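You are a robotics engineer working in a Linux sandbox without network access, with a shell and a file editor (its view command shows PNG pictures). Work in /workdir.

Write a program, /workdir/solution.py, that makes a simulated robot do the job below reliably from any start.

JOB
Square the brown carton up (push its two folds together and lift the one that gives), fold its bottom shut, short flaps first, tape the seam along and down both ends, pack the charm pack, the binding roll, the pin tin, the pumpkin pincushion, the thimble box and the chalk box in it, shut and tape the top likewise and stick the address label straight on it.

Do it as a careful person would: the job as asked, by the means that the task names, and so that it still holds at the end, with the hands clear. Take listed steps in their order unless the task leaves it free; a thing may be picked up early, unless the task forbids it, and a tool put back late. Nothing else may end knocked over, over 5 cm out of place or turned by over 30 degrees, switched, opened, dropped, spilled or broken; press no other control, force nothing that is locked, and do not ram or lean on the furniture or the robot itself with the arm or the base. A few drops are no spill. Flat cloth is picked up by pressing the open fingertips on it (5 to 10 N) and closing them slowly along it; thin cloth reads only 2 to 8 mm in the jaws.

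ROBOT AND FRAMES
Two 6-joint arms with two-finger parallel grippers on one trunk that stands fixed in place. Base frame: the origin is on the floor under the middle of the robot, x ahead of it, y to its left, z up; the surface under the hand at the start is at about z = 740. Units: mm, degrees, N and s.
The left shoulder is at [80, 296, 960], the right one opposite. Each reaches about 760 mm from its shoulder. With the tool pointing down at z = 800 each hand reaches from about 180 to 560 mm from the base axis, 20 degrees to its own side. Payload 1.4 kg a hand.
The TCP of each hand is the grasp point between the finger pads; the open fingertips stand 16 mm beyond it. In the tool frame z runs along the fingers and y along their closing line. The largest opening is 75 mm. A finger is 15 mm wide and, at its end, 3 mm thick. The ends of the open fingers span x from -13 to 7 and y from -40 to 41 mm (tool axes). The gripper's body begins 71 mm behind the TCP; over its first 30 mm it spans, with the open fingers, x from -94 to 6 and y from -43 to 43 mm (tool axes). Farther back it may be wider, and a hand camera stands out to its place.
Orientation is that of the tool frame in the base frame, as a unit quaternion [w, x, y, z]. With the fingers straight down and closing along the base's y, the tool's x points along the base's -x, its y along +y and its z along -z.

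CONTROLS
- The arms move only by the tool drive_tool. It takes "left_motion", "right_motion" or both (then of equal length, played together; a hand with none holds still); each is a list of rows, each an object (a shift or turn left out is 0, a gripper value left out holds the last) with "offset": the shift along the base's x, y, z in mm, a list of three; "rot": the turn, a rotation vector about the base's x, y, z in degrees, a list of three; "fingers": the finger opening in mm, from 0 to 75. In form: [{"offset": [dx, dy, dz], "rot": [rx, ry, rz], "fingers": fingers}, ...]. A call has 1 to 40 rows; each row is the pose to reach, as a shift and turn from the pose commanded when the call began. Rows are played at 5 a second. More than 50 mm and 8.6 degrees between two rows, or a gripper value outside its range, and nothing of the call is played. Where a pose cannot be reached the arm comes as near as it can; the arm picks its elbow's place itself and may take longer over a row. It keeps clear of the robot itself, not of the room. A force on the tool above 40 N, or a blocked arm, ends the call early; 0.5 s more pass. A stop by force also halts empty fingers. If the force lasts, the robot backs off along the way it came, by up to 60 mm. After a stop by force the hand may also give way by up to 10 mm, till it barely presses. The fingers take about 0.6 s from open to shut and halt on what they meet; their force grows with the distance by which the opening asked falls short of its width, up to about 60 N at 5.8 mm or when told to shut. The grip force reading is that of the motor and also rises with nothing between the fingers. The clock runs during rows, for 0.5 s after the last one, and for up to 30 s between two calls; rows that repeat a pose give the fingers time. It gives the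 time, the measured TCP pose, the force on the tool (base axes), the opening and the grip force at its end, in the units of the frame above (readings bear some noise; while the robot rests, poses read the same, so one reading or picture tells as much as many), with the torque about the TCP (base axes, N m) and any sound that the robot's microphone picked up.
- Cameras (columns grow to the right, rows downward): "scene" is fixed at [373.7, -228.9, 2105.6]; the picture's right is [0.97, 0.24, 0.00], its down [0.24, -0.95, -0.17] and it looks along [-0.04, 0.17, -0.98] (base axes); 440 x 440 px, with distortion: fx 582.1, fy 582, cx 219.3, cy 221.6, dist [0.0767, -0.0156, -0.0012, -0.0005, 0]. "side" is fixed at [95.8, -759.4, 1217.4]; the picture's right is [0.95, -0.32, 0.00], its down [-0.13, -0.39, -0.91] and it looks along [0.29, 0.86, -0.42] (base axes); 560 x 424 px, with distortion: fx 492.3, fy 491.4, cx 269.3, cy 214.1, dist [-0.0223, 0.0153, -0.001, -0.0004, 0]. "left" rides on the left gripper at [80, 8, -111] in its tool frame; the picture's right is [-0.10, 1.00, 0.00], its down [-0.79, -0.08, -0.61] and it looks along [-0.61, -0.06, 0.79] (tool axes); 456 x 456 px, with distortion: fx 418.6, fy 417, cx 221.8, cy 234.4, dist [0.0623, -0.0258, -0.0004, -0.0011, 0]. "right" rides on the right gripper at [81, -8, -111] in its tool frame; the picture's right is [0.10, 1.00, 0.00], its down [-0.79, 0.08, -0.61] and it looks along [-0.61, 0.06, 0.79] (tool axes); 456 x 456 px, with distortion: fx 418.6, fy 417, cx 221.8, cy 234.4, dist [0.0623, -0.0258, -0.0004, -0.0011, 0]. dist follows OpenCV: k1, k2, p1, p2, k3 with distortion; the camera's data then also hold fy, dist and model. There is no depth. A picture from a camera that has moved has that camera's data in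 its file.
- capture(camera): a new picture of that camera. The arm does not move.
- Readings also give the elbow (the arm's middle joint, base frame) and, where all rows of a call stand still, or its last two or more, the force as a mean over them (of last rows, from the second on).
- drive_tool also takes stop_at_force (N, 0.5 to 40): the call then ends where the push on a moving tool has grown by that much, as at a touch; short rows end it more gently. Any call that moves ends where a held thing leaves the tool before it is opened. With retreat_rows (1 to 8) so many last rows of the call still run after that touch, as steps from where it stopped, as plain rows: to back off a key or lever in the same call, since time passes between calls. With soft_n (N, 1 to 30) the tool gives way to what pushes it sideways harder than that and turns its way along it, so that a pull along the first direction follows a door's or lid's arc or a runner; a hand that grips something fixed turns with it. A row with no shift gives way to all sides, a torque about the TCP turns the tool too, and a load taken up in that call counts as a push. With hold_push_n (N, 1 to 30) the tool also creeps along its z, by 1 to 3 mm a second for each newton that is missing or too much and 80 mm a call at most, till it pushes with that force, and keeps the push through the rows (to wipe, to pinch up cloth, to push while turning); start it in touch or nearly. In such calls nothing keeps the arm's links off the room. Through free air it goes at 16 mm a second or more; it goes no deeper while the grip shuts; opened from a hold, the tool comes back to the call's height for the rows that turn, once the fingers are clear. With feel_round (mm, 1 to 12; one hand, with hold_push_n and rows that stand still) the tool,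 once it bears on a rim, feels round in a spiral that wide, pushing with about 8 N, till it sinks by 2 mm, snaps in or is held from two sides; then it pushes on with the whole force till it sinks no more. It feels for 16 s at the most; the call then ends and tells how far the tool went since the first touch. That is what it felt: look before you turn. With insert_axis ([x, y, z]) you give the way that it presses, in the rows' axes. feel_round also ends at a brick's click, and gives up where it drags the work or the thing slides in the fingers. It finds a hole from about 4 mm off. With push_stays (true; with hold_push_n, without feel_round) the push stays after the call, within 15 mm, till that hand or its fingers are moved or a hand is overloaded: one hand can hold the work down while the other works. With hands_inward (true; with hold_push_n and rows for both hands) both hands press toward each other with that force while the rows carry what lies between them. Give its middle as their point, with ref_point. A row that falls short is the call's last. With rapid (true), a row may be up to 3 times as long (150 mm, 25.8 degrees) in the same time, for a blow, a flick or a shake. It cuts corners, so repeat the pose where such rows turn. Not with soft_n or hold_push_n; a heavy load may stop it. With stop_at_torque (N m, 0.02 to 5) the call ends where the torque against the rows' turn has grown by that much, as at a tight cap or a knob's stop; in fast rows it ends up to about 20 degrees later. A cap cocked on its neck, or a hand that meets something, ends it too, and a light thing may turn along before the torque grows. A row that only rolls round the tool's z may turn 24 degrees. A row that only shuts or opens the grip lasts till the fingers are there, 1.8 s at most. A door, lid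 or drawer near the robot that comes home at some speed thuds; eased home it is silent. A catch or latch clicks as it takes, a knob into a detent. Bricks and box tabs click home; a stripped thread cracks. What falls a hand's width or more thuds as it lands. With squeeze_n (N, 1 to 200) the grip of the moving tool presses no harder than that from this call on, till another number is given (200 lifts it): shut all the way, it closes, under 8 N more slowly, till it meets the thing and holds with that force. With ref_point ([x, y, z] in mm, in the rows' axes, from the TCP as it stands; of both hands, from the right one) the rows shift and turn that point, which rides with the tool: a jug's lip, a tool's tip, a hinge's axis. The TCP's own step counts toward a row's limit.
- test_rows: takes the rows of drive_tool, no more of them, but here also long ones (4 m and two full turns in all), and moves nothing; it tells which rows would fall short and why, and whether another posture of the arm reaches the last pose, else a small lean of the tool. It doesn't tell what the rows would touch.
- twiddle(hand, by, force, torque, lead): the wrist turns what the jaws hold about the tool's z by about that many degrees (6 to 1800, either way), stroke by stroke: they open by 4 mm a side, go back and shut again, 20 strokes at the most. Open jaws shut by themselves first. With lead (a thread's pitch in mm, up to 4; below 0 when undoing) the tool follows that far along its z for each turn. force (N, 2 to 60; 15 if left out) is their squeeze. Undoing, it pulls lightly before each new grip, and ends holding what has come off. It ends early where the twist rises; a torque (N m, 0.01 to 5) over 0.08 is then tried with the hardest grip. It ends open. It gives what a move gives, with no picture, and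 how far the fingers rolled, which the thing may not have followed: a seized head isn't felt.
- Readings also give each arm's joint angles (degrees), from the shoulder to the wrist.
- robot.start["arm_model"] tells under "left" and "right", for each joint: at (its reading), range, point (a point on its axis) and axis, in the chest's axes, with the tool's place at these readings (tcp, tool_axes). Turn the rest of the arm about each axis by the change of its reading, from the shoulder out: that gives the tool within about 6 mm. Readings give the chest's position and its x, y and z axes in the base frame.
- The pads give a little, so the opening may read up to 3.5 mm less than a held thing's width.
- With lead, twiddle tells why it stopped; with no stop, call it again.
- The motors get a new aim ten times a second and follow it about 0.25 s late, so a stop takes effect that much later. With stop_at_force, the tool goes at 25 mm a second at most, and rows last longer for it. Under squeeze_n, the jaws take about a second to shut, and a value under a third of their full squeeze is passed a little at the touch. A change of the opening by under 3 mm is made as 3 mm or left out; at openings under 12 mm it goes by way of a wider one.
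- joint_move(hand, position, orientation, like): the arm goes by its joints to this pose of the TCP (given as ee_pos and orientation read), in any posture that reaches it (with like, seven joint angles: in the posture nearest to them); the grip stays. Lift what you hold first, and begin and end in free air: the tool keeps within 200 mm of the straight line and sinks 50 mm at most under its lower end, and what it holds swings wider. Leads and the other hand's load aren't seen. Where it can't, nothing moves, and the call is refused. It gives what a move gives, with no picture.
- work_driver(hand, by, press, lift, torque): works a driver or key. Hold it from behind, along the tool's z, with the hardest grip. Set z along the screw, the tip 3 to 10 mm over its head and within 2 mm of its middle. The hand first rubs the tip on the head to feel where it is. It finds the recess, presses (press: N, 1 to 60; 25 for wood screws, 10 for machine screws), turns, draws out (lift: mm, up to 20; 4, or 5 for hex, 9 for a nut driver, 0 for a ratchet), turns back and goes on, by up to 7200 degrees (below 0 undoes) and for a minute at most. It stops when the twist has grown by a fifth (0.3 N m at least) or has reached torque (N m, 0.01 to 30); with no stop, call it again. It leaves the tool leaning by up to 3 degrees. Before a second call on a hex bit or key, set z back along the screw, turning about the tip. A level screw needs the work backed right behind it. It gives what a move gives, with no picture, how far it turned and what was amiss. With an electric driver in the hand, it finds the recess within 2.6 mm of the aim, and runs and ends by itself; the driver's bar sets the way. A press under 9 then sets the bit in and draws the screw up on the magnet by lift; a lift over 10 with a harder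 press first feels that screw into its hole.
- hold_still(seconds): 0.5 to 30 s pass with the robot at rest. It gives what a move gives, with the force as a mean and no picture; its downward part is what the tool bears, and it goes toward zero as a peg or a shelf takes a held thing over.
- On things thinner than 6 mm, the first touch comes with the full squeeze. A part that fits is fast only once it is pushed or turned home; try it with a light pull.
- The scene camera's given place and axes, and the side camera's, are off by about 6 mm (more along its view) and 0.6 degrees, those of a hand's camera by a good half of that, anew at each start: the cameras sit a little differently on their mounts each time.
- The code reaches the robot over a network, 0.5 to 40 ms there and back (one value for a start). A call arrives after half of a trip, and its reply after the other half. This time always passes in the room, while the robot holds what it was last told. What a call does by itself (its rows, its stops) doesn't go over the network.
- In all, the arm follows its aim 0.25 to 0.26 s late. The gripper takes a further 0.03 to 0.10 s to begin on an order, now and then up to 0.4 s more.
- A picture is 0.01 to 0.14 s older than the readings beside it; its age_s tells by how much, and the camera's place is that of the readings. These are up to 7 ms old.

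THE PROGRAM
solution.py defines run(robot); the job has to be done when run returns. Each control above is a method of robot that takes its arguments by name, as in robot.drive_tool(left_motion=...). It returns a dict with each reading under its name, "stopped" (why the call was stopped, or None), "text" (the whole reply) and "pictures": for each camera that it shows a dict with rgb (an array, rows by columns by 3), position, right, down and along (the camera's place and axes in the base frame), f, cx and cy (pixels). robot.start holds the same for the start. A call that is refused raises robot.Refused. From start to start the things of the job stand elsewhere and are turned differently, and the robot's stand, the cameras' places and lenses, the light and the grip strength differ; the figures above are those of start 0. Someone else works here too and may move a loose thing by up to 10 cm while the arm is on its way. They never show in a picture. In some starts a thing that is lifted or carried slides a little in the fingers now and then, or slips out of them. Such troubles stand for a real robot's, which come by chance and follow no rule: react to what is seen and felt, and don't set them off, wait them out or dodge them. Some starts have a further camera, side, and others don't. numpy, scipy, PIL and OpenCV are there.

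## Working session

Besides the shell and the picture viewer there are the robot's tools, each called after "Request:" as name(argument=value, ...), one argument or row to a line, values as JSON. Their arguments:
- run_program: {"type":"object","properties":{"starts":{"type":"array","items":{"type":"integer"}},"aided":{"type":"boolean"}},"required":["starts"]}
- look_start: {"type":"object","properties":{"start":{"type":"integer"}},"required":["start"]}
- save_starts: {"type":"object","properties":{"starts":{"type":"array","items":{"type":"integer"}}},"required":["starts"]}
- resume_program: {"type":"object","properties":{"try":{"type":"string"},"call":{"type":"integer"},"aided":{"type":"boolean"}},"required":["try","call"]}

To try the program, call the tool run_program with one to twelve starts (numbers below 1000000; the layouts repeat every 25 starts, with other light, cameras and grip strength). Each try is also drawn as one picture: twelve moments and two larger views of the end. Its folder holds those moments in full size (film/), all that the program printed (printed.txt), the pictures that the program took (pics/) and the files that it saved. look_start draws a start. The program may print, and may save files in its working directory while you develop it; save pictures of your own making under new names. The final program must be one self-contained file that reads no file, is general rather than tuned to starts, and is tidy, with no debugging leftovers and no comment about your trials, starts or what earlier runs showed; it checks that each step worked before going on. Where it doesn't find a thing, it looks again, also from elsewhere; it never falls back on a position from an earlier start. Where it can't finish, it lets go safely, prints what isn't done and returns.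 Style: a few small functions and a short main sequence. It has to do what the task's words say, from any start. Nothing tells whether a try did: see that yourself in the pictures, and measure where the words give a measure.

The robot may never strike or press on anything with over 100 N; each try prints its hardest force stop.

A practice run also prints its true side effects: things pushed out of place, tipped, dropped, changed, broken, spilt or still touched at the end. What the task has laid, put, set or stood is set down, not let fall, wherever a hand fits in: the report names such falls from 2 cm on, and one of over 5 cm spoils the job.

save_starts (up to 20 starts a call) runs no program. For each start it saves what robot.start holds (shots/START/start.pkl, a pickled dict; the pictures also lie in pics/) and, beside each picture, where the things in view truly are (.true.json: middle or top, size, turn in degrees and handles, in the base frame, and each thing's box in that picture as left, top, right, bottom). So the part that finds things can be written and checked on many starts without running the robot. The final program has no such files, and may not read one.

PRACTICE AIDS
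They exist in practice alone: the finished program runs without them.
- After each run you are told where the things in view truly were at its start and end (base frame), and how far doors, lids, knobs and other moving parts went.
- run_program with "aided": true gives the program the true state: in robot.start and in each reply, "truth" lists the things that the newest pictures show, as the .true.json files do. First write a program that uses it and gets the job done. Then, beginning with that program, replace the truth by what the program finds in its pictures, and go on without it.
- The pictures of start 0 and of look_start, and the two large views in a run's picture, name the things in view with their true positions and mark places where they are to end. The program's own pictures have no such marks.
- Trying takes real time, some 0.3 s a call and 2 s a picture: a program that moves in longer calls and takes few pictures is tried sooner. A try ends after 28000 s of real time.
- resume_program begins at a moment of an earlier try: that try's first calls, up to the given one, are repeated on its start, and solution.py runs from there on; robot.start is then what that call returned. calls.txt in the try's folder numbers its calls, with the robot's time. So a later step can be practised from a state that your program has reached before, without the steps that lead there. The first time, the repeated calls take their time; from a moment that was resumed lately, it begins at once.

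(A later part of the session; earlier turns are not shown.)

```bash
cd /workdir && cat src/carton.py
```

```text
# ---------------------------------------------------------------- the carton

FAR, LEFT, NEAR, RIGHT = range(4)  # its walls and flaps; far and near are the long ones


@dataclasses.dataclass
class Carton:
    """The opened carton. Its rim frame lies in the end that is worked on: z out of it, x through the far wall."""
    rim: Pose
    skew: float = 0  # degrees out of square
    flaps: tuple = (0, 0, 0, 0)  # how far those at the rim are folded in
    foot: float = 0  # and those at the other end

    def but(self, **changes):
        return dataclasses.replace(self, **changes)

    def folded(self, angles):
        return self.but(flaps=[angles.get(k, angle) for k, angle in enumerate(self.flaps)])

    @property
    def height(self):
        return 104 + 68 * cos(self.foot)

    def hinge(self, k):
        """The frame on a flap's crease, with x outward."""
        s = 1 if k < 2 else -1
        if k % 2:
            return self.rim * upright((0, 102 * s, -4), 90 * k + self.skew)
        return self.rim * upright(72 * s * vec(cos(self.skew), sin(self.skew), 0), 90 * k)

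    def flap(self, k, angle):
        return self.hinge(k) * Pose(R=rotmat(-angle * Y))

    def blocks(self):
        blocks = []
        for k, angle in enumerate(self.flaps):
            hinge, wide, deep = self.hinge(k), (200, 140)[k % 2], (102, 94)[k % 2]
            blocks += [Block(hinge * Pose(-deep / 2 * Z), (4, wide + 4, deep)),
                       Block(hinge * Pose(R=rotmat(-angle * Y)) * Pose(35 * Z), (4, wide - 2, 70)),
                       Block(hinge * Pose(-deep * Z, rotmat(self.foot * Y)) * Pose(-35 * Z), (4, wide - 2, 70))]
        return blocks

    def changed(self, numbers):
        """The carton shifted and turned on the table, skewed, and with its flaps folded further."""
        x, y, yaw, skew, *folds = numbers
        middle = self.rim * (-51 * Z)
        sink = 72 * (cos(self.skew + skew) - cos(self.skew)) * self.rim.R[2, 0]
        return self.but(rim=upright(middle + (x, y, sink), yaw) * (self.rim + -middle), skew=self.skew + skew, flaps=np.add(self.flaps, folds).clip(-8, 95))

    def leaning(self, turn, lean):
        """Tool axes that lean from upright toward a heading in the rim frame."""
        return self.rim.R @ rotmat(turn * Z) @ rotmat(-lean * Y) @ DOWN


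def believe(g, carton):
    g.carton, g.things["carton"] = carton, carton.blocks()
    return carton


def track(g, *guesses, hands=SIDE, skew=4, bent=()):
    """Looks at the carton and fits each guess to the pictures, with the flaps that may be bent; gives the best."""
    believe(g, guesses[0])
    views = []
    for turn, wide, least in ((0, 40, 0.38), (45, 80, 0.3), (-45, 60, 0.25)):
        views += look(g, np.mean(solids(g.things["carton"]), (0, 1)), hands, turn, 450)
        hidden, fits = solids(g.blocks("carton")), []
        for carton in guesses:
            for spread, grain in (((wide, wide, wide / 3, skew, 0, 0, 0, 0), 3), ((5, 5, 3, skew / 2, *10 * np.isin(range(4), bent)), 0.8)):
                numbers, contrast = fit(views, card, lambda n: solids(carton.changed(n).blocks()), np.zeros(8), spread, hidden, grain)
                carton = carton.changed(numbers)
            fits.append((contrast, carton))
        contrast, carton = max(fits, key=lambda pair: pair[0])
        state(g, "track %s skew %.0f flaps %s %s" % (DEV.off(carton), carton.skew, np.round(carton.flaps), ["%.2f" % f[0] for f in fits]))
        if contrast > least:
            return believe(g, carton)
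    raise Failed("the carton is not to be seen")


def tube(flat, angle):
    """The carton that lies where the flat one did, with its short walls raised by an angle."""
    return Carton(flat * Pose((-51, 70 - 72 * cos(angle), 2 + 72 * sin(angle)), rotmat(-90 * Y)), angle - 90)


def work_spot(g):
    """The place on the table where both hands can best work on the carton, with its seam toward the left shoulder."""
    fixed = clearance(g, g.blocks("carton", "gun", *GOODS), brink=44)
    handy = 3 * np.minimum(fixed, 138) + 1.5 * np.minimum(clearance(g, g.things["gun"], brink=200), 135) - away((446, -190))
    place = GRID.reshape(-1, 3)[handy.argmax()]
    return upright(place, heading(shoulder("left") - place) - 94)


def work_space(g):
    """The room that the carton takes as it is stood up and turned over."""
    return [Block(g.spot * Pose(40 * Z), (220, 235, 80))]


# ---------------------------------------------------------------- squaring up

def at_folds(flat, x, lift=0, height=6):
    """The hands at the two folds of the flat carton, the right one on its arc as that fold rises by an angle."""
    left = tip(vec(x, 173, 3.5), rotmat(-39 * X) @ DOWN)
    radius = np.interp(lift, (30, 60), (140, 132))
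    right = tip(vec(x, -36 - radius * cos(lift), height + 1.5 + radius * sin(lift)), axes(vec(0, 0.15, -1), Y))
    return dict(left=flat * left, right=flat * right)


def astride(flat, angle):
    """The right hand with its fingers 50 mm apart, one on either side of the raised fold."""
    lean = min(30, 87 - angle / 2)
    slope = min(90 - angle, lean)
    fold = vec(0, -30 - 144 * cos(angle), 5 + 144 * sin(angle))
    return flat * tip(fold + 25 * vec(0, cos(lean) + 2 * sin(lean) * sin(slope) / cos(slope), -sin(lean)), rotmat(lean * X) @ rotmat(-28 * Y) @ DOWN)


def swept(flat, there):
    """The room that the flat carton takes as it slides to another place and is folded over to the left there."""
    slide = [block for share in (1, 0.6, 0.3) for block in bulk("carton", flat.toward(there, share)) if there is not flat]
    return [Block(there * Pose(172 * Y, rotmat(27 * X)) * Pose((0, 70, 40)), (242, 140, 80)), *slide]


def plan_squaring(g, flat):
    """Where the flat carton is to lie, and where along its folds the hands are to push."""
    fixed = g.blocks("carton", *GOODS)
    crowding = min(0, apart(g.things["carton"], fixed) - 8)

    def slack(there, x):
        yield ((there * (70 * Y))[0] - 335) / 5
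        yield 50 * on_table(g, there * vec((-60, -170, 0), (-60, 185, 0))) - 30
        for lift in (0, 90):
            yield from (room(g.arms[hand], pose + there.R @ (0, 8 * SIDE[hand], 2), 10, fixed) for hand, pose in at_folds(there, x, lift).items())
        wedge, *slide = swept(flat, there)
        yield from (apart([block], fixed) - crowding for block in slide)
        yield apart(g.things["label"], [wedge]) + 5

    def rate(option):
        cost, there, x = option
        yield 12 - cost / 50
        yield from (spare * (2.5 if there is flat else 1) for spare in slack(there, x))
        yield 12 - cost / 50 - len(in_way(g, swept(flat, there)))

    places = [placed(numbers) for numbers in itertools.product(range(340, 521, 15), range(-330, -59, 10), range(-8, 21, 4))]
    moves = [(0, flat)] + [(50 + np.dot(flat.gap(there), (0.4, 1.5)), there) for there in places]
    options = sorted(((cost + abs(x), there, x) for cost, there in moves for x in (0, -30)), key=lambda option: option[0])
    (_, there, x), rating = best(options, rate)
    log("squaring", np.round(there.p - flat.p)[:2], there.gap(flat)[1], x, rating)
    check(rating > -3, "there is no room to square the carton up")
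    return there, x


def drag(g, flat, there, force=8):
    """Slides the flat carton along the table under the open fingertips of both hands."""
    ways = {}
    for hand, s in SIDE.items():
        tracks = [[flat.toward(there, share) * vec(x, s * y, 11 - s) for share in np.linspace(0, 1, 6)] for y in (110, 70) for x in (-30, -70, 20)]
        options = [[tip(p, attitudes(hand, p, [lean], [turn], [turn])[0]) for p in track]
                   for lean in (15, 25, 0, 35, 45) for turn in (0, 30, -30) for track in tracks]
        above, *ways[hand], _ = choose(g, hand, [[way[0] + 40 * Z, *way, way[-1] + 40 * Z] for way in options], 50, "carton")
        travel(g, hand, above, 50)
    g.move(speed=80, **{hand: way[0] for hand, way in ways.items()})
    g.move(push=dict.fromkeys(SIDE, -force * Z), **{hand: way[0] for hand, way in ways.items()})
    g.move(speed=40, push={hand: force * (0.45 * unit(way[-1].p - way[-2].p) - Z) for hand, way in ways.items()}, **ways)
    state(g, "dragged")
    g.move(speed=80, **{hand: [g.arms[hand].pose, way[-1] + 40 * Z] for hand, way in ways.items()})
    g.left.idle = g.right.idle = True


def raise_fold(g, flat, x, height):
    """Pushes the two folds together and lifts the right one; the left hand stays at its fold."""
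    across = flat.R[:, 1]
    start = at_folds(flat, x, 0, height)
    for hand, s in SIDE.items():
        travel(g, hand, start[hand] + 8 * s * across + 70 * Z, 20 * (hand == "right"))
    g.move(speed=80, **{hand: start[hand] + 8 * s * across + 8 * Z for hand, s in SIDE.items()})
    push = dict(left=-2 * Z, right=g.right.lag * Z / g.right.give(Z))
    g.move(speed=30, push=push, **{hand: [start[hand] + 8 * s * across, start[hand]] for hand, s in SIDE.items()})
    state(g, "at folds")
    g.move(push=dict(left=-18 * across - 5.5 * Z, right=18 * across), **start)
    state(g, "pushed", True)
    g.move(speed=30, push=dict(right=18 * across), right=at_folds(flat, x, 12)["right"])
    state(g, "lifted")
    for angles, force in (((20, 30), 6), ((45, 60, 75, 90), 2), ((70, 50), 0.5)):
        g.move(speed=50, push=dict(left=-force * across - 4 * Z, right=force * across),
               left=start["left"], right=[at_folds(flat, x, angle)["right"] for angle in angles])
        state(g, "a%d" % angles[-1])
    g.move(speed=80, right=[g.right.goal + -45 * across, g.right.goal + (60 * Z - 60 * across)])


def open_flat(g):
    """Opens the flat carton part of the way."""
    heights, g.carton, g.spot = itertools.cycle((6, 4, 8, 2)), None, work_spot(g)
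    for _ in range(9):
        flat = locate(g, "carton")
        there, x = plan_squaring(g, flat)
        if make_room(g, swept(flat, there) + work_space(g)):
            continue
        if there is not flat:
            drag(g, flat, there)
            note(g, "carton", there)
            continue
        raise_fold(g, flat, x, next(heights))
        if track(g, tube(flat, 45), tube(flat, 4), hands=["right"], skew=10).skew > -70:
            return
        g.move(left=g.left.goal + 80 * Z)
    raise Failed("the carton does not open")


def square_up(g):
    """Holds the raised fold so far past upright that the carton springs back to square."""
    carton = g.carton
    flat = carton.rim * tube(Pose(), carton.skew + 90).rim.inv()
    first, across = carton.skew + 90, flat.R[:, 1]
    travel(g, "right", astride(flat, first) * Pose(-50 * Z) + -12 * across, 50)
    g.move(speed=60, right=astride(flat, first) + -12 * across)
    g.play(dict(right=[(astride(flat, angle), 2.5 * across - np.interp(angle, (70, 100), (0, 6)) * Z) for angle in np.linspace(first, 100, 12)]))
    g.move(push=dict(right=across - 8 * Z), right=astride(flat, 100), left=g.left.goal)
    state(g, "astride", True)
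    g.move(left=[g.left.goal + (15 * across + 30 * Z), g.left.goal + (110 * across + 130 * Z)])
    park(g, "left")
    g.move(speed=60, push=dict(right=-4 * Z), right=[astride(flat, angle) for angle in (115, 130, 139)])
    g.wait(12)
    state(g, "over", True)
    g.move(speed=60, right=[astride(flat, 120), astride(flat, 100) + 40 * Z, astride(flat, 90) + 80 * Z])
    check(abs(track(g, tube(flat, 88), skew=10).skew) < 6, "the carton does not stay square")


# ---------------------------------------------------------------- folding the flaps

def pinching(carton, k, along, R):
    """The grasp of a flap, in its own frame, by a hand that has these axes while the flap is upright."""
    return carton.flap(k, 0).inv() * tip(carton.flap(k, 0) * vec(0, along, 46), R)


def take_flap(g, hand, k, along, R):
    """Grips a flap, to work on it at its crease; gives the hand's pose for any angle of it."""
    carton, arm = g.carton, g.arms[hand]
    grasp = pinching(carton, k, along, R)
    pose = carton.flap(k, carton.flaps[k]) * grasp
    travel(g, hand, pose + 42 * carton.flap(k, carton.flaps[k]).R[:, 2], 45)
    g.move(speed=80, **{hand: pose})
    g.grip(rows=4, squeeze=35, **{hand: 0})
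    check(1 < arm.width < 6, "the flap is not in the fingers")
    arm.point = grasp.inv() * (along * Y)
    return lambda angle: carton.flap(k, angle) * grasp


def leave_flap(g, hand):
    arm = g.arms[hand]
    g.move(**{hand: arm.pose})
    g.grip(**{hand: 28})
    arm.point = FINGERTIPS
    g.move(speed=80, **{hand: arm.goal * Pose(-55 * Z)})


def bring_back(g):
    """Slides the standing carton back to the work spot by a long flap, if it has strayed; gives the carton."""
    carton = g.carton
    there = carton.but(rim=g.spot + carton.height * Z)
    if np.all(carton.rim.gap(there.rim) < vec(22, 5)) or min(carton.flaps[::2]) > 65:
        return carton

    def rate(option):
        hand, k, along, R = option
        for each in (carton, there):
            pose = each.flap(k, each.flaps[k]) * pinching(carton, k, along, R)
            yield room(g.arms[hand], pose, 45, g.blocks("carton"), np.delete(each.blocks(), 3 * k + 1).tolist())

    options = [(hand, k, s * along * (1 - k), carton.leaning(-90 * s, lean)) for hand, s in SIDE.items() for k in (FAR, NEAR)
               for along, lean in ((0, 0), (30, 20), (45, 35), (82, 66))]
    (hand, k, *hold), rating = best(options, rate)
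    log("bring back", *carton.rim.gap(there.rim), hand, k, hold[0], rating)
    check(rating > -3, "no hand can fetch the carton back")
    held = take_flap(g, hand, k, *hold)
    g.move(speed=50, **{hand: there.rim * carton.rim.inv() * held(carton.flaps[k]) + 2 * Z})
    leave_flap(g, hand)
    return track(g, there)


def fold_short_flap(g, k):
    """Bends a short flap in by the right hand's grip, then pushes it past level with the upper finger till its crease has set."""
    carton, s = bring_back(g), 2 - k
    held = take_flap(g, "right", k, 20 * s, carton.leaning(carton.skew, 20))

    def pressing(angle):
        R = held(np.interp(angle, (52, 75, 126), (52, 40, 14))).R
        return tip(carton.flap(k, angle) * vec(2, 20 * s, 47), R) * Pose(-16 * s * Y)

    g.move(spin=25, push=dict(right=-3 * Z), right=[held(angle) for angle in np.linspace(carton.flaps[k], 52, 4)])
    g.right.point = FINGERTIPS + 16 * s * Y
    g.move(push=dict(right=-7 * Z), right=held(52))
    state(g, "bent", True)
    g.move(push=dict(right=-7 * Z), fingers=dict(right=32), right=pressing(55))
    state(g, "opened", True)
    for angle in (70, 85, 100, 112, 123):
        g.lead("right", [pressing(angle)], [-unit(carton.flap(k, angle).R[:, 0] + 2 * Z)])
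        state(g, "crease %d %.0f" % (angle, norm(g.right.push)), True)
    g.wait(12)
    state(g, "set", True)
    g.move(speed=60, right=[pressing(112), pressing(85), pressing(85) + 75 * Z])
    g.right.point = FINGERTIPS
    check(track(g, carton.folded({k: 78}), carton.folded({k: 25}), bent=[k]).flaps[k] > 60, "the short flap does not stay folded")


def bridge(g):
    """Holds both short flaps down under the backs of the right fingers; gives the pose from which the hand came."""
    carton, keel = g.carton, vec(-52, 0, -13)
    above, *pressing = (Pose(carton.rim * vec(-4, 0, height), rotmat(-15 * carton.rim.R[:, 1]) @ carton.leaning(-90, lean)) * Pose(-keel)
                        for height, lean in ((80, -24), (25, -35), (10, -35), (-4, -35)))
    travel(g, "right", above, 0)
    g.right.point = keel
    g.lead("right", pressing, near=3)
    state(g, "bridge %.0f" % norm(g.right.push), True)
    return above


def fold_long_flap(g, k):
    """Bends a long flap in by the left hand's grip, over the short ones, and holds it till its crease has set."""
    carton = bring_back(g)
    above = bridge(g) if max(carton.flaps[::2]) < 25 else None
    held = take_flap(g, "left", k, 82 * (1 - k), carton.leaning(-90, 72 if k == FAR else 66))

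    def wrist_up(angle):
        """The hand on the flap, with its wrist raised where it would otherwise be aimed at the robot's body."""
        poses = [tip(held(angle) * FINGERTIPS, rotmat(rise * carton.rim.R[:, 0]) @ held(angle).R) for rise in range(0, 19, 3)]
        return max(poses, key=lambda pose: min(4, g.left.margin(pose), off_body(*arm_balls(g.left, forward("left", g.left.command(pose, -8 * Z))[0], 3))))

    g.move(spin=25, push=dict(left=-8 * Z), left=[held(angle) for angle in np.linspace(carton.flaps[k], 38, 3)])
    state(g, "half", True)
    check(g.left.width < 9, "the long flap jams on the short ones")
    if above:
        g.move(speed=80, right=above)
        g.right.point, g.right.idle = FINGERTIPS, True
    g.move(spin=25, push=dict(left=-8 * Z), left=[wrist_up(53), wrist_up(66), wrist_up(79)])
    state(g, "bent w%d" % g.left.width, True)
    g.wait(15)
    g.move(push=dict(left=-3 * Z), left=[wrist_up(62), held(45)])
    leave_flap(g, "left")
    check(track(g, carton.folded({k: 43}), bent=[k]).flaps[k] > 30, "the long flap does not stay folded")


# ---------------------------------------------------------------- standing up and turning over

def flank(g, stations, blocks):
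    """Brings the shut fingers beside both end walls; gives the legs of their ways through the stations for each side."""
    along, ways = g.carton.rim.R[:, 1], {}

    def rate(hand, way):
        yield abs(way[0].R[:, 2] @ along) * (20 if sticks(way[0].R, SIDE[hand] * along) else 6)
        yield from (room(g.arms[hand], pose, 0, g.blocks("carton"), blocks) for pose in way)

    for hand, s in SIDE.items():
        points = stations(s)
        leaning = attitudes(hand, points[0], range(40, 91, 8), range(-104, 105, 8), range(-105, 106, 15))
        ways[hand], rating = best(([tip(p, R) for p in points] for R in leaning if s * R[:, 2] @ along < -0.3), functools.partial(rate, hand))
        log("flank", ways[hand][0].R[:, 2] @ g.carton.rim.R * 10, rating)
        check(rating > -3, "there is no room beside the carton")
        travel(g, hand, ways[hand][0], 0)
    return lambda first, last: {hand: way[first:last + 1] for hand, way in ways.items()}


def swing_round(g):
    """Turns the taped carton more squarely toward the robot, by pushing at two opposite corners; gives the carton."""
    carton = g.carton
    if abs(heading(carton.rim.R[:, 0]) - 10) < 12:
        return carton
    there = carton.but(rim=upright(carton.rim.p, 10))
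    lever = math.copysign(52, heading(carton.rim.R[:, 0]) - 10)
    stations = ((0, 135), (0, 106), (0.5, 102), (1, 101), (1, 135))
    legs = flank(g, lambda s: [carton.rim.toward(there.rim, share) * vec(s * lever, s * y, -28) for share, y in stations], carton.blocks())
    g.move(speed=30, **legs(1, 4))
    return track(g, there, hands=[], skew=0)


def lay_down(g):
    """Clamps the taped carton between two fingertips and rolls it onto its far wall, with its open end toward the robot."""
    carton = swing_round(g)
    ground = carton.rim + -carton.height * Z
    stations = vec((-36, 135, 142), (-36, 106, 142), (-10, 106, 188), (0, 106, 176), (20, 106, 166), (43, 106, 154), (43, 106, 109), (43, 140, 115))
    legs = flank(g, lambda s: ground * (stations * (1, s, 1)), [Block(ground * Pose((-10, 0, 112)), (250, 206, 300))])
    g.move(speed=40, **legs(1, 1))
    state(g, "clamp", True)
    g.move(speed=25, push={hand: -8 * s * ground.R[:, 1] for hand, s in SIDE.items()}, **legs(1, 6))
    state(g, "rolled", True)
    g.move(speed=60, **legs(6, 7))
    lying = Carton(ground * Pose((-31, 0, 74), rotmat(-90 * Y)), foot=90)
    check(track(g, lying, carton, skew=0).foot, "the carton has not rolled over")


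def stand_up(g):
    """Raises the lying carton by its upper flap and stands it on the work spot."""
    carton, spot = g.carton, g.spot
    body = Pose((74, 0, carton.height))
    start, end = carton.rim * (Pose(R=rotmat(-90 * Y)) * body).inv(), spot * Pose(-74 * X)

    def way(pitch, slant, camera):
        R = axes(vec(0, sin(slant), -cos(slant)), camera * vec(0, cos(slant), sin(slant)))

        def hold(ground, tilt, deep=28, ahead=0, below=25):
            """The hand on the flap of the tilted carton, by how deep in and how far below it the lower finger is."""
            edge = ground * Pose(R=rotmat((tilt - 90) * Y)) * body * Pose((72, 0, 70))
            return edge * Pose((-below, 0, -deep), rotmat(ahead * Y)) * tip(25 * X, R)

        return [hold(start, 0, -30, pitch, 12), hold(start, 0, 13, pitch, 16), hold(start, pitch / 2, 21, pitch / 2, 2), hold(start, pitch),
                *(hold(start.toward(end, s) + 32 * Z, pitch + (72 - pitch) * s) for s in (0, 0.33, 0.67, 1)), hold(end + Z, 72),
                hold(end, 90, 30, -18, 29), hold(end, 90, -15, -18, 29)]

    def rate(option):
        hand, pitch, slant, camera = option
        yield 20 - abs(slant) / 8 - (pitch - 30) / 2
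        for k, pose in enumerate(way(pitch, slant, camera)):
            yield room(g.arms[hand], pose, 50, g.blocks("carton"), carton.blocks()[3:] if k < 2 else ())

    (hand, *choice), rating = best(itertools.product(SIDE, (30, 40, 50), range(-70, 71, 10), (1, -1)), rate)
    poses = way(*choice)
    log("stand", hand[0], *choice, rating)
    check(rating > 0, "no hand can raise the carton")
    park(g, OTHER[hand])
    travel(g, hand, poses[0], 50)
    g.move(speed=60, **{hand: poses[1:4]})
    g.grip(rows=4, squeeze=30, **{hand: 0})
    state(g, "gripped", True)
    check(g.arms[hand].width > 1, "the flap is not in the fingers")
    g.move(speed=80, **{hand: poses[4:9]})
    g.grip(**{hand: 35})
    g.move(speed=60, **{hand: poses[9:]})
    check(track(g, carton.but(rim=spot + carton.height * Z), carton).rim.R[2, 2] > 0.9, "the carton does not stand")
```

```bash
cd /workdir && cat src/tape.py src/main.py src/dev.py; cat sm lg
```

```text
# ---------------------------------------------------------------- taping

TAPING = Pose((-52, -17, 30), axes(vec(sin(10), 0, -cos(10)), X))  # the grasp of the gun, with the camera over its roll
ROLLER = vec(141, -50, 29)


def heard(g, sound):
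    return re.search(rf"\b{sound}\b", g.reply["text"]) is not None


def turn_gun(g):
    """Lays the gun down beside the work spot, turned so that the right hand can grasp it for taping."""
    def slack(frame):
        yield g.right.margin(frame * TAPING) - 3
        yield apart(bulk("gun", frame), work_space(g))
        yield from reaching(g, "right", "gun", frame, TAPING)

    def rate(frame):
        yield 14 - np.dot(gun.gap(frame), (1 / 40, 1 / 60))
        yield g.right.margin(frame * grasps("gun", 0)[0])
        yield from slack(frame)
        yield 50 * on_table(g, frame * vec((-50, 0, 0), (30, 70, 0), (30, -60, 0))) - 30
        yield apart(bulk("gun", frame), g.blocks("gun"))

    for _ in range(3):
        gun = g.frames["gun"] or locate(g, "gun")
        if min(slack(gun)) > -3:
            return
        frames = [upright(g.homes["gun"].p + (x, y, 0), yaw) for x in range(-160, 121, 20) for y in range(-140, 101, 20) for yaw in range(0, 121, 8)]
        frame, rating = best(frames, rate)
        log("rest", np.round(frame.p - gun.p)[:2], heading(frame.R[:, 0]), rating)
        check(rating > -3, "there is no room to turn the gun")
        shift(g, "gun", [frame])
    raise Failed("the gun cannot be grasped for taping")


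def rolling(rim, along, height, turn):
    """The right hand with the gun's roller over the seam; a positive turn lets the handle trail. Either way it points a little to the near side."""
    past_elbow = np.clip(heading(rim.inv() * shoulder("left")) - 88, 0, 12)
    R = rotmat(np.interp(turn, (-54, 0, 42), (past_elbow, 0, -5)) * Z) @ rotmat(turn * X) @ np.column_stack([-Z, -Y, -X])
    return rim * Pose((0, along, height), R) * Pose(-ROLLER) * TAPING


def roll(g, stations, ahead=0, down=0, speed=40):
    """Takes the roller through some stations with a push, which the left hand backs along the seam; tells whether tape came off."""
    arm, rim = g.right, g.carton.rim
    push, poses = vec(0, ahead, -down), [rolling(rim, *station) for station in stations]
    pushes = dict(right=rim.R @ push, left=g.left.push * Z - 0.7 * ahead * rim.R[:, 1])
    target, ripped = poses[-1] * arm.point, False
    for _ in range(4):
        g.move(speed=speed, spin=25, push=pushes, right=poses, left=g.left.goal)
        ripped, miss = ripped or heard(g, "rip"), (target - arm.pose * arm.point) @ rim.R
        log("roll", stations[-1], np.round(-miss), np.round(arm.force @ rim.R))
        check(norm(miss) < 28, "the roller has left its way")
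        if norm(miss[push == 0]) < 4.5:
            break
        poses = [arm.goal + rim.R @ (0.9 * miss * (push == 0))]
    return ripped


def bear_down(g, force):
    """Holds the carton to the table with the left hand, pressing lightly at first to feel that it is there."""
    for push in (max(6, -g.left.push[2]), force):
        g.move(push=dict(left=-push * Z), left=g.left.goal)
        check(norm(g.left.lag) < 16, "the left hand finds no hold on the carton")


def lift_off(g):
    """Takes the left hand off the carton, parting the fingers first so that their tips come free of the card."""
    g.move(left=g.left.goal)
    g.grip(left=36)
    g.move(left=g.left.goal + g.carton.rim.R @ (0, 32, 28))
    park(g, "left")


def hold_seam(g):
    """Presses both long flaps shut with the left hand, a fingertip on each."""
    def pose(height, lean=50):
        return tip(g.carton.rim * vec(0, 40, height), g.carton.leaning(-88, lean))

    ajar = min(g.carton.flaps[::2]) < 70
    travel(g, "left", pose(75), 75)
    for height, width in ((40, 58), (26, 36), (13, 28), (5, 28)):
        g.lead("left", [pose(height)], near=5)
        state(g, "seam %.0f" % norm(g.left.push))
        check(height > 20 or not ajar or norm(g.left.push) > 2, "the fingers have missed the flaps")
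        g.grip(left=width)
    g.move(push=dict(left=g.left.push - 3 * Z), left=max((pose(5, lean) for lean in range(32, 45, 3)), key=lambda steep: min(0, g.left.margin(steep))))
    bear_down(g, 17)
    state(g, "seam held", True)
    believe(g, g.carton.but(flaps=(90,) * 4))


def hold_aside(g):
    """Holds the carton down on the far side of the seam, clear of the gun's way over its left end."""
    rim, blocks = g.carton.rim, g.things["carton"]
    way = [arm_balls(g.right, rolling(rim, *station), 22) for station in ((60, 14, -54), (115, 14, -54), (113, -45, -54), (120, -45, -35))]
    way = [np.concatenate(column) for column in zip(*way)]
    options = [tip(rim * vec(46, 62, 3), R) for R in attitudes("left", rim.p, range(20, 66, 9), range(-90, 16, 15)) if sticks(R, Z)]

    def rate(pose):
        yield g.left.margin(pose * Pose(-25 * Z) + 10 * Z) + 5
        yield room(g.left, pose, 0, (), blocks)
        yield between([column[16:] for column in arm_balls(g.left, pose, 0)], way)

    pose, rating = best(options, rate)
    log("aside", pose.R[:, 2] @ rim.R * 10, rating)
    travel(g, "left", pose * Pose(-25 * Z) + 10 * Z, 0)
    g.move(speed=50, left=pose)
    bear_down(g, 12)


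def lay_tape(g):
    """Rolls tape up the right end of the carton, along the seam and down the left end, and cuts it; tells whether all of it stuck."""
    travel(g, "right", rolling(g.carton.rim, -140, -20, 42))
    roll(g, [(-120, -42, 42)], speed=60)
    stuck = [roll(g, [(-114, -43, 42), (-114, -41, 42), (-114, -11, 42)], ahead=6.5, speed=20)]
    state(g, "wall", True)
    believe(g, g.carton.but(rim=g.carton.rim * Pose(-g.right.lag @ g.carton.rim.R * Y)))
    roll(g, [(-117, -10, 42), (-116, 10, 35), (-104, 19, 20), (-91, 17, 5)])
    stuck.append(roll(g, [(-86, 13, 5), (-58, 13, 5)], down=7, speed=30))
    state(g, "mid", True)
    lift_off(g)
    roll(g, [(10, 13, -10), (50, 14, -54)], down=7, speed=30)
    hold_aside(g)
    stuck.append(roll(g, [(92, 14, -54)], down=7))
    state(g, "end", True)
    roll(g, [(98, 16, -54), (122, 17, -54)])
    roll(g, [(123, -10, -54)])
    stuck.append(roll(g, [(115, -10, -54), (115, -12, -54), (115, -43, -54)], ahead=-6.5, speed=20))
    state(g, "down", True)
    for turn in (-45, -35, -25, -15):
        g.move(spin=25, push=dict(right=g.right.push), right=rolling(g.carton.rim, 115, -44, turn))
        if heard(g, "snap"):
            break
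    roll(g, [(117, -44, turn), (140, -44, turn)])
    state(g, "taped %s" % stuck, True)
    lift_off(g)
    return all(stuck)


def tape(g):
    """Tapes the folded flaps at the rim shut, and lays the gun down where it was taken from."""
    bring_back(g)
    turn_gun(g)
    pick(g, "gun", lambda frame: ("right", TAPING))
    g.right.point = TAPING.inv() * ROLLER
    track(g, g.carton, hands=["left"], skew=1)
    hold_seam(g)
    stuck = lay_tape(g)
    g.right.point = FINGERTIPS
    put(g, "right", g.frames["gun"])
    flaps = track(g, g.carton, g.carton.folded({FAR: 50, NEAR: 50}), skew=1).flaps
    check(stuck and min(flaps) > 75, "the tape does not hold")


# ---------------------------------------------------------------- the job

TRIES = 4


def free_hand(g, hand):
    """Takes a hand off the work, and lays down what it carries or looks for what it has lost."""
    arm, carried = g.arms[hand], g.arms[hand].carried
    arm.point = FINGERTIPS
    if carried and holds(arm, *carried):
        g.move(speed=80, **{hand: arm.goal + max(30, TABLE + 240 - arm.goal.p[2]) * Z})
        return put(g, hand, g.frames[carried[0]])
    if carried:
        note(g, carried[0], placed((*arm.goal.p[:2], 0)))
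    let_go(g, hand, min(75, arm.width + 20))
    g.move(speed=80, **{hand: [arm.goal * Pose(-45 * Z), arm.goal * Pose(-45 * Z) + 40 * Z]})
    park(g, hand)


def recover(g):
    """Frees both hands after some trouble, and looks where things are now."""
    with contextlib.suppress(Failed):
        g.move(left=g.left.pose, right=g.right.pose)
    for hand in ("left", "right", "left"):
        with contextlib.suppress(Failed):
            if g.arms[hand].goal.gap(PARK[hand])[0] > 20 or g.arms[hand].carried:
                free_hand(g, hand)
    with contextlib.suppress(Failed):
        if g.carton:
            track(g, g.carton, bent=range(4))
    g.frames.update({name: None for name in ("gun", *GOODS) if g.frames.get(name) and not packed(g, name)})


def attempt(g, step, *details):
    """Tries a step a few times; tells whether it has worked."""
    for _ in range(TRIES):
        try:
            log("STEP", DEV.n, step.__name__, *details)
            step(g, *details)
            return True
        except (Failed, g.robot.Refused) as trouble:
            log("TROUBLE", trouble)
            print("Trouble:", trouble)
            recover(g)
    return False


def tidy_up(g):
    """Puts the tape gun back where it was found, as nearly as the carton lets it, and the hands out of the way."""
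    home = g.homes.get("gun")
    if home and np.any(locate(g, "gun", ["right"]).gap(home) > vec(30, 15)):
        places = [home + (x, y, 0) for x, y in itertools.product((-18, 0, 18), repeat=2)]
        shift(g, "gun", [max(places, key=lambda place: min(8, apart(bulk("gun", place), g.things["carton"])) - place.gap(home)[0] / 4)])
        check(np.all(locate(g, "gun", ["right"]).gap(home) < vec(38, 20)), "the gun is not back in its place")
    park(g)


SHUTTING = [(fold_short_flap, LEFT), (fold_short_flap, RIGHT), (fold_long_flap, FAR), (fold_long_flap, NEAR)]
JOB = {"find the things": [(get_ready,)],
       "square the carton up": [(open_flat,), (square_up,)],
       "fold the bottom shut": [(turn_gun,), (stand_up,), *SHUTTING],
       "tape the bottom": [(tape,)],
       "turn the carton over": [(lay_down,), (stand_up,)],
       **{f"pack the {name}": [(pack, name)] for name in STOWAGE},
       "fold the top shut": SHUTTING,
       "tape the top": [(tape,)],
       "stick the label on": [(stick_label,)]}


def run(robot):
    g, to_do = Rig(robot), list(JOB)
    while to_do and all(attempt(g, *step) for step in JOB[to_do[0]]):
        to_do.pop(0)
    if not attempt(g, tidy_up):
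        to_do.append("put the tape gun back")
    print("Not done: " + "; ".join(to_do) if to_do else "The job is done.")

import pickle, re, base64, io, time, zlib
np.set_printoptions(precision=1, suppress=True, linewidth=200)
TRIES = 2; RESUME = None; ARMS = False
class DEV:
    n = 0; g = None; T = {}; views = []; said = []; f = None
def log(*a):
    print(re.sub(r'\[ +', '[', re.sub(' +', ' ', ' '.join('%.1f' % x if isinstance(x, float) else str(x) for x in a))), file=DEV.f, flush=True)
class _Pk(pickle.Pickler):
    def persistent_id(s, o):
        if type(o).__name__ in ('Pose', 'Block', 'View', 'Carton', 'Good', 'Floor', 'Arm', 'Spot') and not isinstance(o, type): return (type(o).__name__, dict(o.__dict__))
class _Up(pickle.Unpickler):
    def persistent_load(s, i):
        o = globals()[i[0]].__new__(globals()[i[0]]); o.__dict__.update(i[1]); return o
def dumps(o): b = io.BytesIO(); _Pk(b).dump(o); return b.getvalue()
def loads(b): return _Up(io.BytesIO(b)).load()
def keep(g):
    pickle.dump((DEV.n, zlib.compress(dumps(({h: dict(a.__dict__) for h, a in g.arms.items()}, {k: v for k, v in g.__dict__.items() if k not in ('robot', 'arms', 'left', 'right', 'reply', 'views')})))), DEV.st); DEV.st.flush()
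class Taped:
    def __init__(s, robot): s.r = robot
    def __getattr__(s, k):
        f = getattr(s.r, k)
        if k in ('start', 'Refused'): return f
        def call(**kw):
            keep(DEV.g) if DEV.g else 0
            r = f(**kw); DEV.n += 1
            DEV.last = {t['name']: t for t in r.get('truth', [])} if k == 'capture' else {}; DEV.T.update(DEV.last); DEV.seen = {n: (t, i) for n, (t, i) in getattr(DEV, 'seen', {}).items() if i > DEV.n - 7}; DEV.seen.update({n: (t, DEV.n) for n, t in DEV.last.items()}); DEV.fresh = {n: t for n, (t, i) in DEV.seen.items()}
            odd = [l for l in r['text'].split('\n') if not l.startswith(('t:', 'left_', 'right_', 'chest', 'left joints', 'right joints', 'taken', 'truth', 'stops so'))]
            if odd or r['stopped']: log('  #%d' % DEV.n, k, r['stopped'], odd)
            return r
        return call
_rig, _view = Rig.__init__, View.__init__
def _rig2(g, robot):
    DEV.f = open('log.txt', 'w'); DEV.st = open('states.bin', 'wb'); DEV.vf = open('views.bin', 'wb')
    _rig(g, Taped(robot)); DEV.g = g
    if RESUME:
        DEV.n = RESUME[0]
        arms, rest = loads(zlib.decompress(base64.b64decode(RESUME[1])))
        for h, d in arms.items(): g.arms[h].__dict__.update(d)
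        g.__dict__.update(rest)
def _view2(v, g, name):
    _view(v, g, name); v.truth = DEV.last; v.n = DEV.n
    pickle.dump(dumps(v), DEV.vf); DEV.vf.flush()
Rig.__init__, View.__init__ = _rig2, _view2
def side(g):
    if 'side' in g.robot.start['pictures'] or RESUME:
        try: g.robot.capture(camera='side')
        except g.robot.Refused: pass
def state(g, tag='', pic=False, show=('brown carton',)):
    if pic: side(g)
    o = []
    for n, t in sorted(DEV.T.items()):
        if 'now' in t: o.append(''.join(w[0] for w in n.split()[2:]).upper()[:2] + '=%d' % t['now'])
        elif n in show: o.append('%s%s y%d t%d' % (n.split()[-1], np.array(t['centre'], int), t['yaw'], t['tilt']))
    a = ' | '.join('%s %s e%s F%s w%.0f' % (h[0], np.round(m.pose * m.point).astype(int), np.round(-m.lag).astype(int), np.round(m.force).astype(int), m.width) for h, m in g.arms.items() if m.goal.gap(PARK[h])[0] > 30)
    log('#%d' % DEV.n, tag, a if ARMS else '', ' '.join(x for x in o if x not in DEV.said and not x.endswith(('=0', '=1')))); DEV.said = o
def _off(c):
    m = c.rim * (-51 * Z); W = [t['centre'] for n, t in DEV.fresh.items() if n == 'brown carton' or n.endswith('wall')]
    B = np.array([b.pose.p for b in c.blocks()[::3]]); e = [B[cdist([w], B).argmin()] - w for w in W]
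    t = DEV.fresh.get('brown carton'); y = heading(c.rim.R[:, 1])
    return '%s yaw %.0f err %s %s' % (np.round(m), y - 90, np.mean(e, 0) if e else '', '%.1f' % wrap(y - t['yaw'], 180) if t else '')
DEV.off = _off; DEV.fresh = {}

def steps(g, first=0, last=99, tries=True):
    for n, s in list(enumerate([s for v in JOB.values() for s in v] + [(tidy_up,)]))[first:last + 1]:
        if not tries: s[0](g, *s[1:])
        elif not attempt(g, *s): break
#!/bin/bash
# sm [run]: troubles of each start of the newest run_program call
cd /workdir; N=${1:-$(ls -dt runs/*/ | head -1 | cut -d/ -f2 | cut -d_ -f1)}
for R in runs/${N}_*/; do echo "== ${R:5} $(date -r $R/calls.txt +%H:%M) $(tail -1 $R/calls.txt | cut -d' ' -f1-3) $(tail -1 $R/printed.txt | cut -c1-40)"
[ -f $R/log.txt ] && awk '/^STEP/{s=$2" "$3" "$4} /^ *#[0-9]/{n=$1} /^TROUBLE/{$1="";print "  "s" "n":"$0}' $R/log.txt | cut -c1-130 || grep Trouble $R/printed.txt; done
#!/bin/bash
# lg [from-pattern] [start]: logs of the newest run_program call
cd /workdir; N=$(ls -dt runs/*/ | head -1 | cut -d/ -f2 | cut -d_ -f1)
for R in runs/${N}_*${2:+start$2}/; do echo "== $R"; sed -n "/${1:-.}/,\$p" $R/log.txt | sed 's/\. / /g; s/\.\]/]/g' | cut -c1-220; done
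```

```bash
cd /workdir && cat src/goods.py
```

```text
# ---------------------------------------------------------------- picking up and putting down

def over(pose):
    """Where a hand hovers before it comes down to a pose."""
    return pose + (70 * Z - 50 * (X + Y) * pose.R[:, 2])


def grasps(name, lean, askew=0):
    """Tool poses in a good's frame that hold it by its sides; a positive lean lowers the camera."""
    if name == "gun":
        return [Pose((-75, -17, 30), rotmat(-lean / 2 * Y) @ DOWN)]
    form, size, _ = GOODS[name]
    yaws = range(0, 360, 90 if form is CUBE else 20)
    height = 16 if form is PLUMP else size[2]
    return [upright(height * Z, yaw + askew) * Pose(R=rotmat(-lean * Y) @ DOWN) * Pose((4, 0, -8)) for yaw in yaws]


def thickness(name, grasp):
    """The width of a thing between the fingers."""
    return BULK[name][0][1][np.abs(grasp.R[:2, 1]).argmax()]


def opening(name, grasp):
    return min(75, thickness(name, grasp) + 22)


def holds(arm, name, grasp):
    return abs(arm.width - thickness(name, grasp) + 2) < 9


def reaching(g, hand, name, frame, grasp, blocks=()):
    """Rates how a hand can take or leave a thing in a frame, with some further blocks in its way."""
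    for pose in (frame * grasp, over(frame * grasp)):
        yield room(g.arms[hand], pose, opening(name, grasp), [*g.blocks(name), *blocks])


def takes(g, name, frame, blocks=()):
    """The ways to take a thing, each as a rating, a hand and a grasp."""
    for askew, lean, hand in itertools.product((0, -12, 12), range(0, 61, 10), SIDE):
        for grasp in grasps(name, lean, askew):
            yield min(18 - lean / 5 - abs(askew) / 3, 69 - thickness(name, grasp), *reaching(g, hand, name, frame, grasp, blocks)), hand, grasp


def approach(g, name, plan):
    """Brings a hand over a thing, until a look from there shows it still in its place; gives the plan for that place."""
    seen = None
    for _ in range(5):
        frame = g.frames[name] or locate(g, name)
        hand, grasp, *rest = plan(frame)
        park(g, OTHER[hand])
        travel(g, hand, over(frame * grasp), opening(name, grasp))
        if seen and seen.gap(frame)[0] < 15:
            return hand, grasp, *rest
        seen, g.frames[name] = frame, FINDERS[name](g, [View(g, "scene"), View(g, hand)])
    raise Failed(f"the {name} does not stay where it is seen")


def pick(g, name, plan):
    """Lifts a thing; plan gives the hand, the grasp and anything else for the frame in which it lies."""
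    squeeze, weight = (10, 0.4) if name in GOODS else (200, 4.3)
    for _ in range(4):
        hand, grasp, *rest = approach(g, name, plan)
        arm, pose = g.arms[hand], g.frames[name] * grasp
        g.move(speed=80, **{hand: pose})
        if norm(arm.lag) < 10:
            g.grip(rows=5, squeeze=squeeze, **{hand: 0})
        state(g, "took " + name)
        if holds(arm, name, grasp):
            arm.load = weight, grasp.inv() * np.mean([centre for centre, _ in BULK[name]], 0)
            g.move(speed=80, **{hand: over(pose)})
        if holds(arm, name, grasp):
            del g.things[name]
            arm.carried, arm.held, arm.idle = (name, grasp), lining(bulk(name, grasp.inv())), True
            return hand, *rest
        let_go(g, hand, opening(name, grasp))
        g.move(**{hand: over(pose)})
        g.frames[name], arm.idle = None, True
    raise Failed(f"the {name} cannot be picked up")


def let_go(g, hand, width):
    arm = g.arms[hand]
    arm.carried, arm.load, arm.held = None, (0.0, np.zeros(3)), np.zeros((0, 4))
    g.move(**{hand: arm.goal})
    g.grip(**{hand: width})


def put(g, hand, frame):
    """Sets what a hand carries down on the table."""
    name, grasp = g.arms[hand].carried
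    travel(g, hand, over(frame * grasp))
    check(holds(g.arms[hand], name, grasp), f"the {name} has slipped out of the fingers")
    g.move(speed=70, **{hand: frame * grasp})
    let_go(g, hand, opening(name, grasp))
    note(g, name, frame)
    g.move(**{hand: over(frame * grasp)})
    g.arms[hand].idle = True


def shift(g, name, frames):
    """Moves a good to one of some frames, the best ones first."""
    def plan(frame):
        def rate(option):
            (number, there), (spare, hand, grasp) = option
            yield min(spare, 12 - 8 * number / len(frames))
            yield from reaching(g, hand, name, there, grasp)

        ((_, there), (_, hand, grasp)), rating = best(itertools.product(enumerate(frames), takes(g, name, frame)), rate)
        log("shift", name[:5], hand[0], np.round(there.p[:2]), rating)
        if rating < -3:
            raise NoRoom(f"there is no room to move the {name}")
        return hand, grasp, there

    put(g, *pick(g, name, plan))


def likeliest(liking, yaws, count=12):
    """Frames at the places that are liked best, 24 mm apart."""
    order = np.argsort(-liking[::6, ::6], axis=None)[:count]
    return [upright(place, yaw) for place in GRID[::6, ::6].reshape(-1, 3)[order] for yaw in yaws]


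def in_way(g, blocks):
    return [name for name in GOODS if name in g.things and apart(g.things[name], blocks) < 5]


def make_room(g, blocks):
    """Moves goods out of some blocks and from where the standing carton would bar them; tells whether there were any."""
    def handy(name, frame):
        return any(take[0] > 2 for take in takes(g, name, frame, [Block(g.spot + 87 * Z, (170, 230, 174))]))

    moved = False
    for name in sorted(set(GOODS) & set(g.things), key=lambda name: g.things[name][0].pose.p[0]):
        if name in in_way(g, blocks) or not handy(name, g.frames[name] or locate(g, name)):
            free = np.minimum(clearance(g, g.blocks(name) + blocks, brink=16), away(g.spot.p) - 130)
            liking = 3 * np.minimum(free, 50) - np.abs(away(shoulder("left")) - 380) / 4 - away(shoulder("right")) / 10
            with contextlib.suppress(NoRoom):
                shift(g, name, sorted(likeliest(liking, range(0, 360, 30), 20), key=lambda frame: not handy(name, frame)))
                moved = True
    return moved


# ---------------------------------------------------------------- packing

STOWAGE = {  # in the order of packing, each good's frame over the middle of the carton's underside
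    "charm pack": upright((0, 66, 7), -90), "binding roll": upright((-39, 0, 7)),
    "pin tin": upright((-39, 0, 45)), "pumpkin pincushion": upright((6, 66, 31), -90),
    "thimble box": upright((14, -66, 7), 90), "chalk box": upright((14, -62, 39), 90)}


def packed(g, name):
    return g.carton is not None and g.carton.foot > 0 and (np.abs(g.carton.rim.inv() * g.frames[name].p)[:2] < (72, 102)).all()


def stowing(g, name):
    """A good's way down from the rim frame, as deep as the right hand fits into the carton, and the lean of the grasp for that."""
    def frames(drop, lean, turn, inset, tilt):
        frame = STOWAGE[name] * upright((inset, 0, drop - g.carton.height), turn)
        above = Pose(frame * vec(2, 0, 95 - frame.p[2]), rotmat(-tilt * Y) @ frame.R)
        return [frame.toward(above, share) for share in (1, 0.6, 0.3, 0)]

    def rate(option):
        drop, lean, turn, inset, tilt = option
        yield 7 - drop / 3 - abs(turn) / 20 - abs(inset) / 8 + (lean - tilt) / 30
        grasp, way = grasps(name, lean)[0], [g.carton.rim * frame for frame in frames(*option)]
        yield from (room(g.right, frame * grasp, thickness(name, grasp) + 10, g.blocks(name)) for frame in way[::-1])
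        yield apart(bulk(name, way[-1] + 10 * Z), g.things["carton"])

    option, rating = best(itertools.product(range(0, 41, 2), range(0, -16, -3), (0, -10, 10, -20, 20), (0, -2, 3, 6), (0, 15)), rate)
    log("stow", name[:5], *option, rating)
    check(rating > -3, f"there is no room for the {name} in the carton")
    return frames(*option), option[1]


def fetch(g, name, lean):
    """Picks a good up with the right hand leaning so; where it lies too far off for that, it is first moved nearer."""
    def rated(frame):
        options = [grasp for grasp in grasps(name, lean) if thickness(name, grasp) < 60]
        return best(options, lambda grasp: reaching(g, "right", name, frame, grasp))

    def plan(frame):
        grasp, rating = rated(frame)
        check(rating > -3, f"there is no room to grasp the {name}")
        return "right", grasp

    for _ in range(3):
        if rated(g.frames[name] or locate(g, name))[1] > 2:
            break
        free = np.minimum(clearance(g, g.blocks(name), brink=24), clearance(g, g.things["carton"], brink=100) - 20)
        liking = 5 * np.minimum(free, 55) - np.maximum(away(shoulder("right")), 390) - away(g.frames[name].p) / 4
        shift(g, name, sorted(likeliest(liking, range(0, 360, 30), 40), key=lambda frame: -min(8, rated(frame)[1])))
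    pick(g, name, plan)


def pack(g, name):
    """Sets a good down in its place in the carton."""
    if g.frames[name] and packed(g, name):
        return
    bring_back(g)
    way, lean = stowing(g, name)
    fetch(g, name, lean)
    rim, grasp = track(g, g.carton, hands=["left"], skew=0).rim, grasps(name, lean)[0]
    park(g, "left")
    travel(g, "right", rim * way[0] * grasp)
    g.move(speed=70, right=[rim * frame * grasp + -4 * Z for frame in way])
    state(g, "stowed %s" % np.round(g.right.lag), show=())
    check(holds(g.right, name, grasp) and g.right.lag[2] > -15, f"the {name} does not go into the carton")
    let_go(g, "right", thickness(name, grasp) + 10)
    note(g, name, rim * STOWAGE[name] + -g.carton.height * Z)
    g.move(speed=100, right=[rim * frame * grasp for frame in way[::-1]])
    g.right.idle = True


# ---------------------------------------------------------------- the label

def see_label(g, frame, droop=0):
    """How the label lies in its plane, which is about that of a frame, or hangs down from the pinched end by an angle."""
    def shape(numbers):
        hanging = Pose(-30 * X, rotmat((droop + numbers[3]) * Y)) * Pose(30 * X)
        return [frame * hanging * upright((*numbers[:2], 0), numbers[2]) * part(CUBE, 0, (90, 56, 0.4))]

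    numbers, contrast = fit(look(g, frame.p, ["right"]), WHITE, shape, np.zeros(4), (12, 12, 10, droop / 4))
    state(g, "label %s %.2f" % (numbers, contrast), show=("address label",))
    check(contrast > 0.25, "the label is not over the carton")
    return upright((*numbers[:2], 0), numbers[2])


def peel_label(g, place):
    """Peels the label off its feeder with the left hand and holds it over its place; gives the pinch, in its frame."""
    label = locate(g, "label") + 75 * Z
    pinches = [(turn, pitch, tip(-30 * X, rotmat(turn * Z) @ rotmat(pitch * Y) @ axes(X, camera * Y)))
               for turn in range(-60, 61, 10) for pitch in (18, 26, 34, 42) for camera in (-1, 1)]

    def rate(option):
        turn, pitch, pinch = option
        yield 15 - (abs(turn) + abs(pitch - 26)) / 6
        yield from (room(g.left, frame * pinch, 20, g.blocks("label", "carton"), g.things["label"] + g.things["carton"]) for frame in (label, place + 8 * Z))

    (_, pitch, pinch), rating = best(pinches, rate)
    log("pinch", _, pitch, rating)
    check(rating > -3, "there is no room to take the label")
    travel(g, "left", label * pinch * Pose(-35 * Z), 24)
    g.move(speed=40, left=label * pinch)
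    g.grip(rows=4, squeeze=15, left=0)
    g.move(speed=25, left=[label * Pose(shift) * pinch for shift in ((-10, 0, 15), (-20, 0, 70))])
    g.left.held = vec((0, 0, 45, 30), (0, 0, 75, 30))
    travel(g, "left", place * pinch + 75 * Z)
    g.left.held = np.zeros((0, 4))
    return see_label(g, place + 75 * Z, pitch + 4).inv() * pinch


def stick_label(g):
    """Lays the label lengthwise on the shut carton and presses it on."""
    carton = track(g, g.carton, skew=0)
    place = carton.rim * upright((-34, 40, 2), -90)

    def dab(x, y, height):
        return tip(place * vec(x, y, height), carton.leaning(20, 25))

    pinch = peel_label(g, place)
    g.move(speed=50, left=place * Pose(7 * Z, rotmat(-5 * Y)) * pinch)
    travel(g, "right", dab(36, 0, 45), 0)
    for x, y in ((36, 0), (0, 0), (-34, 0), *itertools.product((-34, 0, 34), (-18, 18))):
        g.move(speed=80, right=[dab(x, y, 20), dab(x, y, 1)])
        g.move(push=dict(right=-8 * Z), right=dab(x, y, 1))
        if not g.left.idle:
            state(g, "dab", True, show=("address label",))
            g.grip(left=8)
            g.move(speed=30, left=g.left.goal + place.R @ (-45, 0, 5))
            park(g, "left")
        g.move(speed=80, right=[dab(x, y, 1), dab(x, y, 20)])
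    far, askew = see_label(g, track(g, carton, skew=0).rim * carton.rim.inv() * place).gap(Pose())
    check(far < 25 and askew < 6, "the label does not lie straight on the carton")
```

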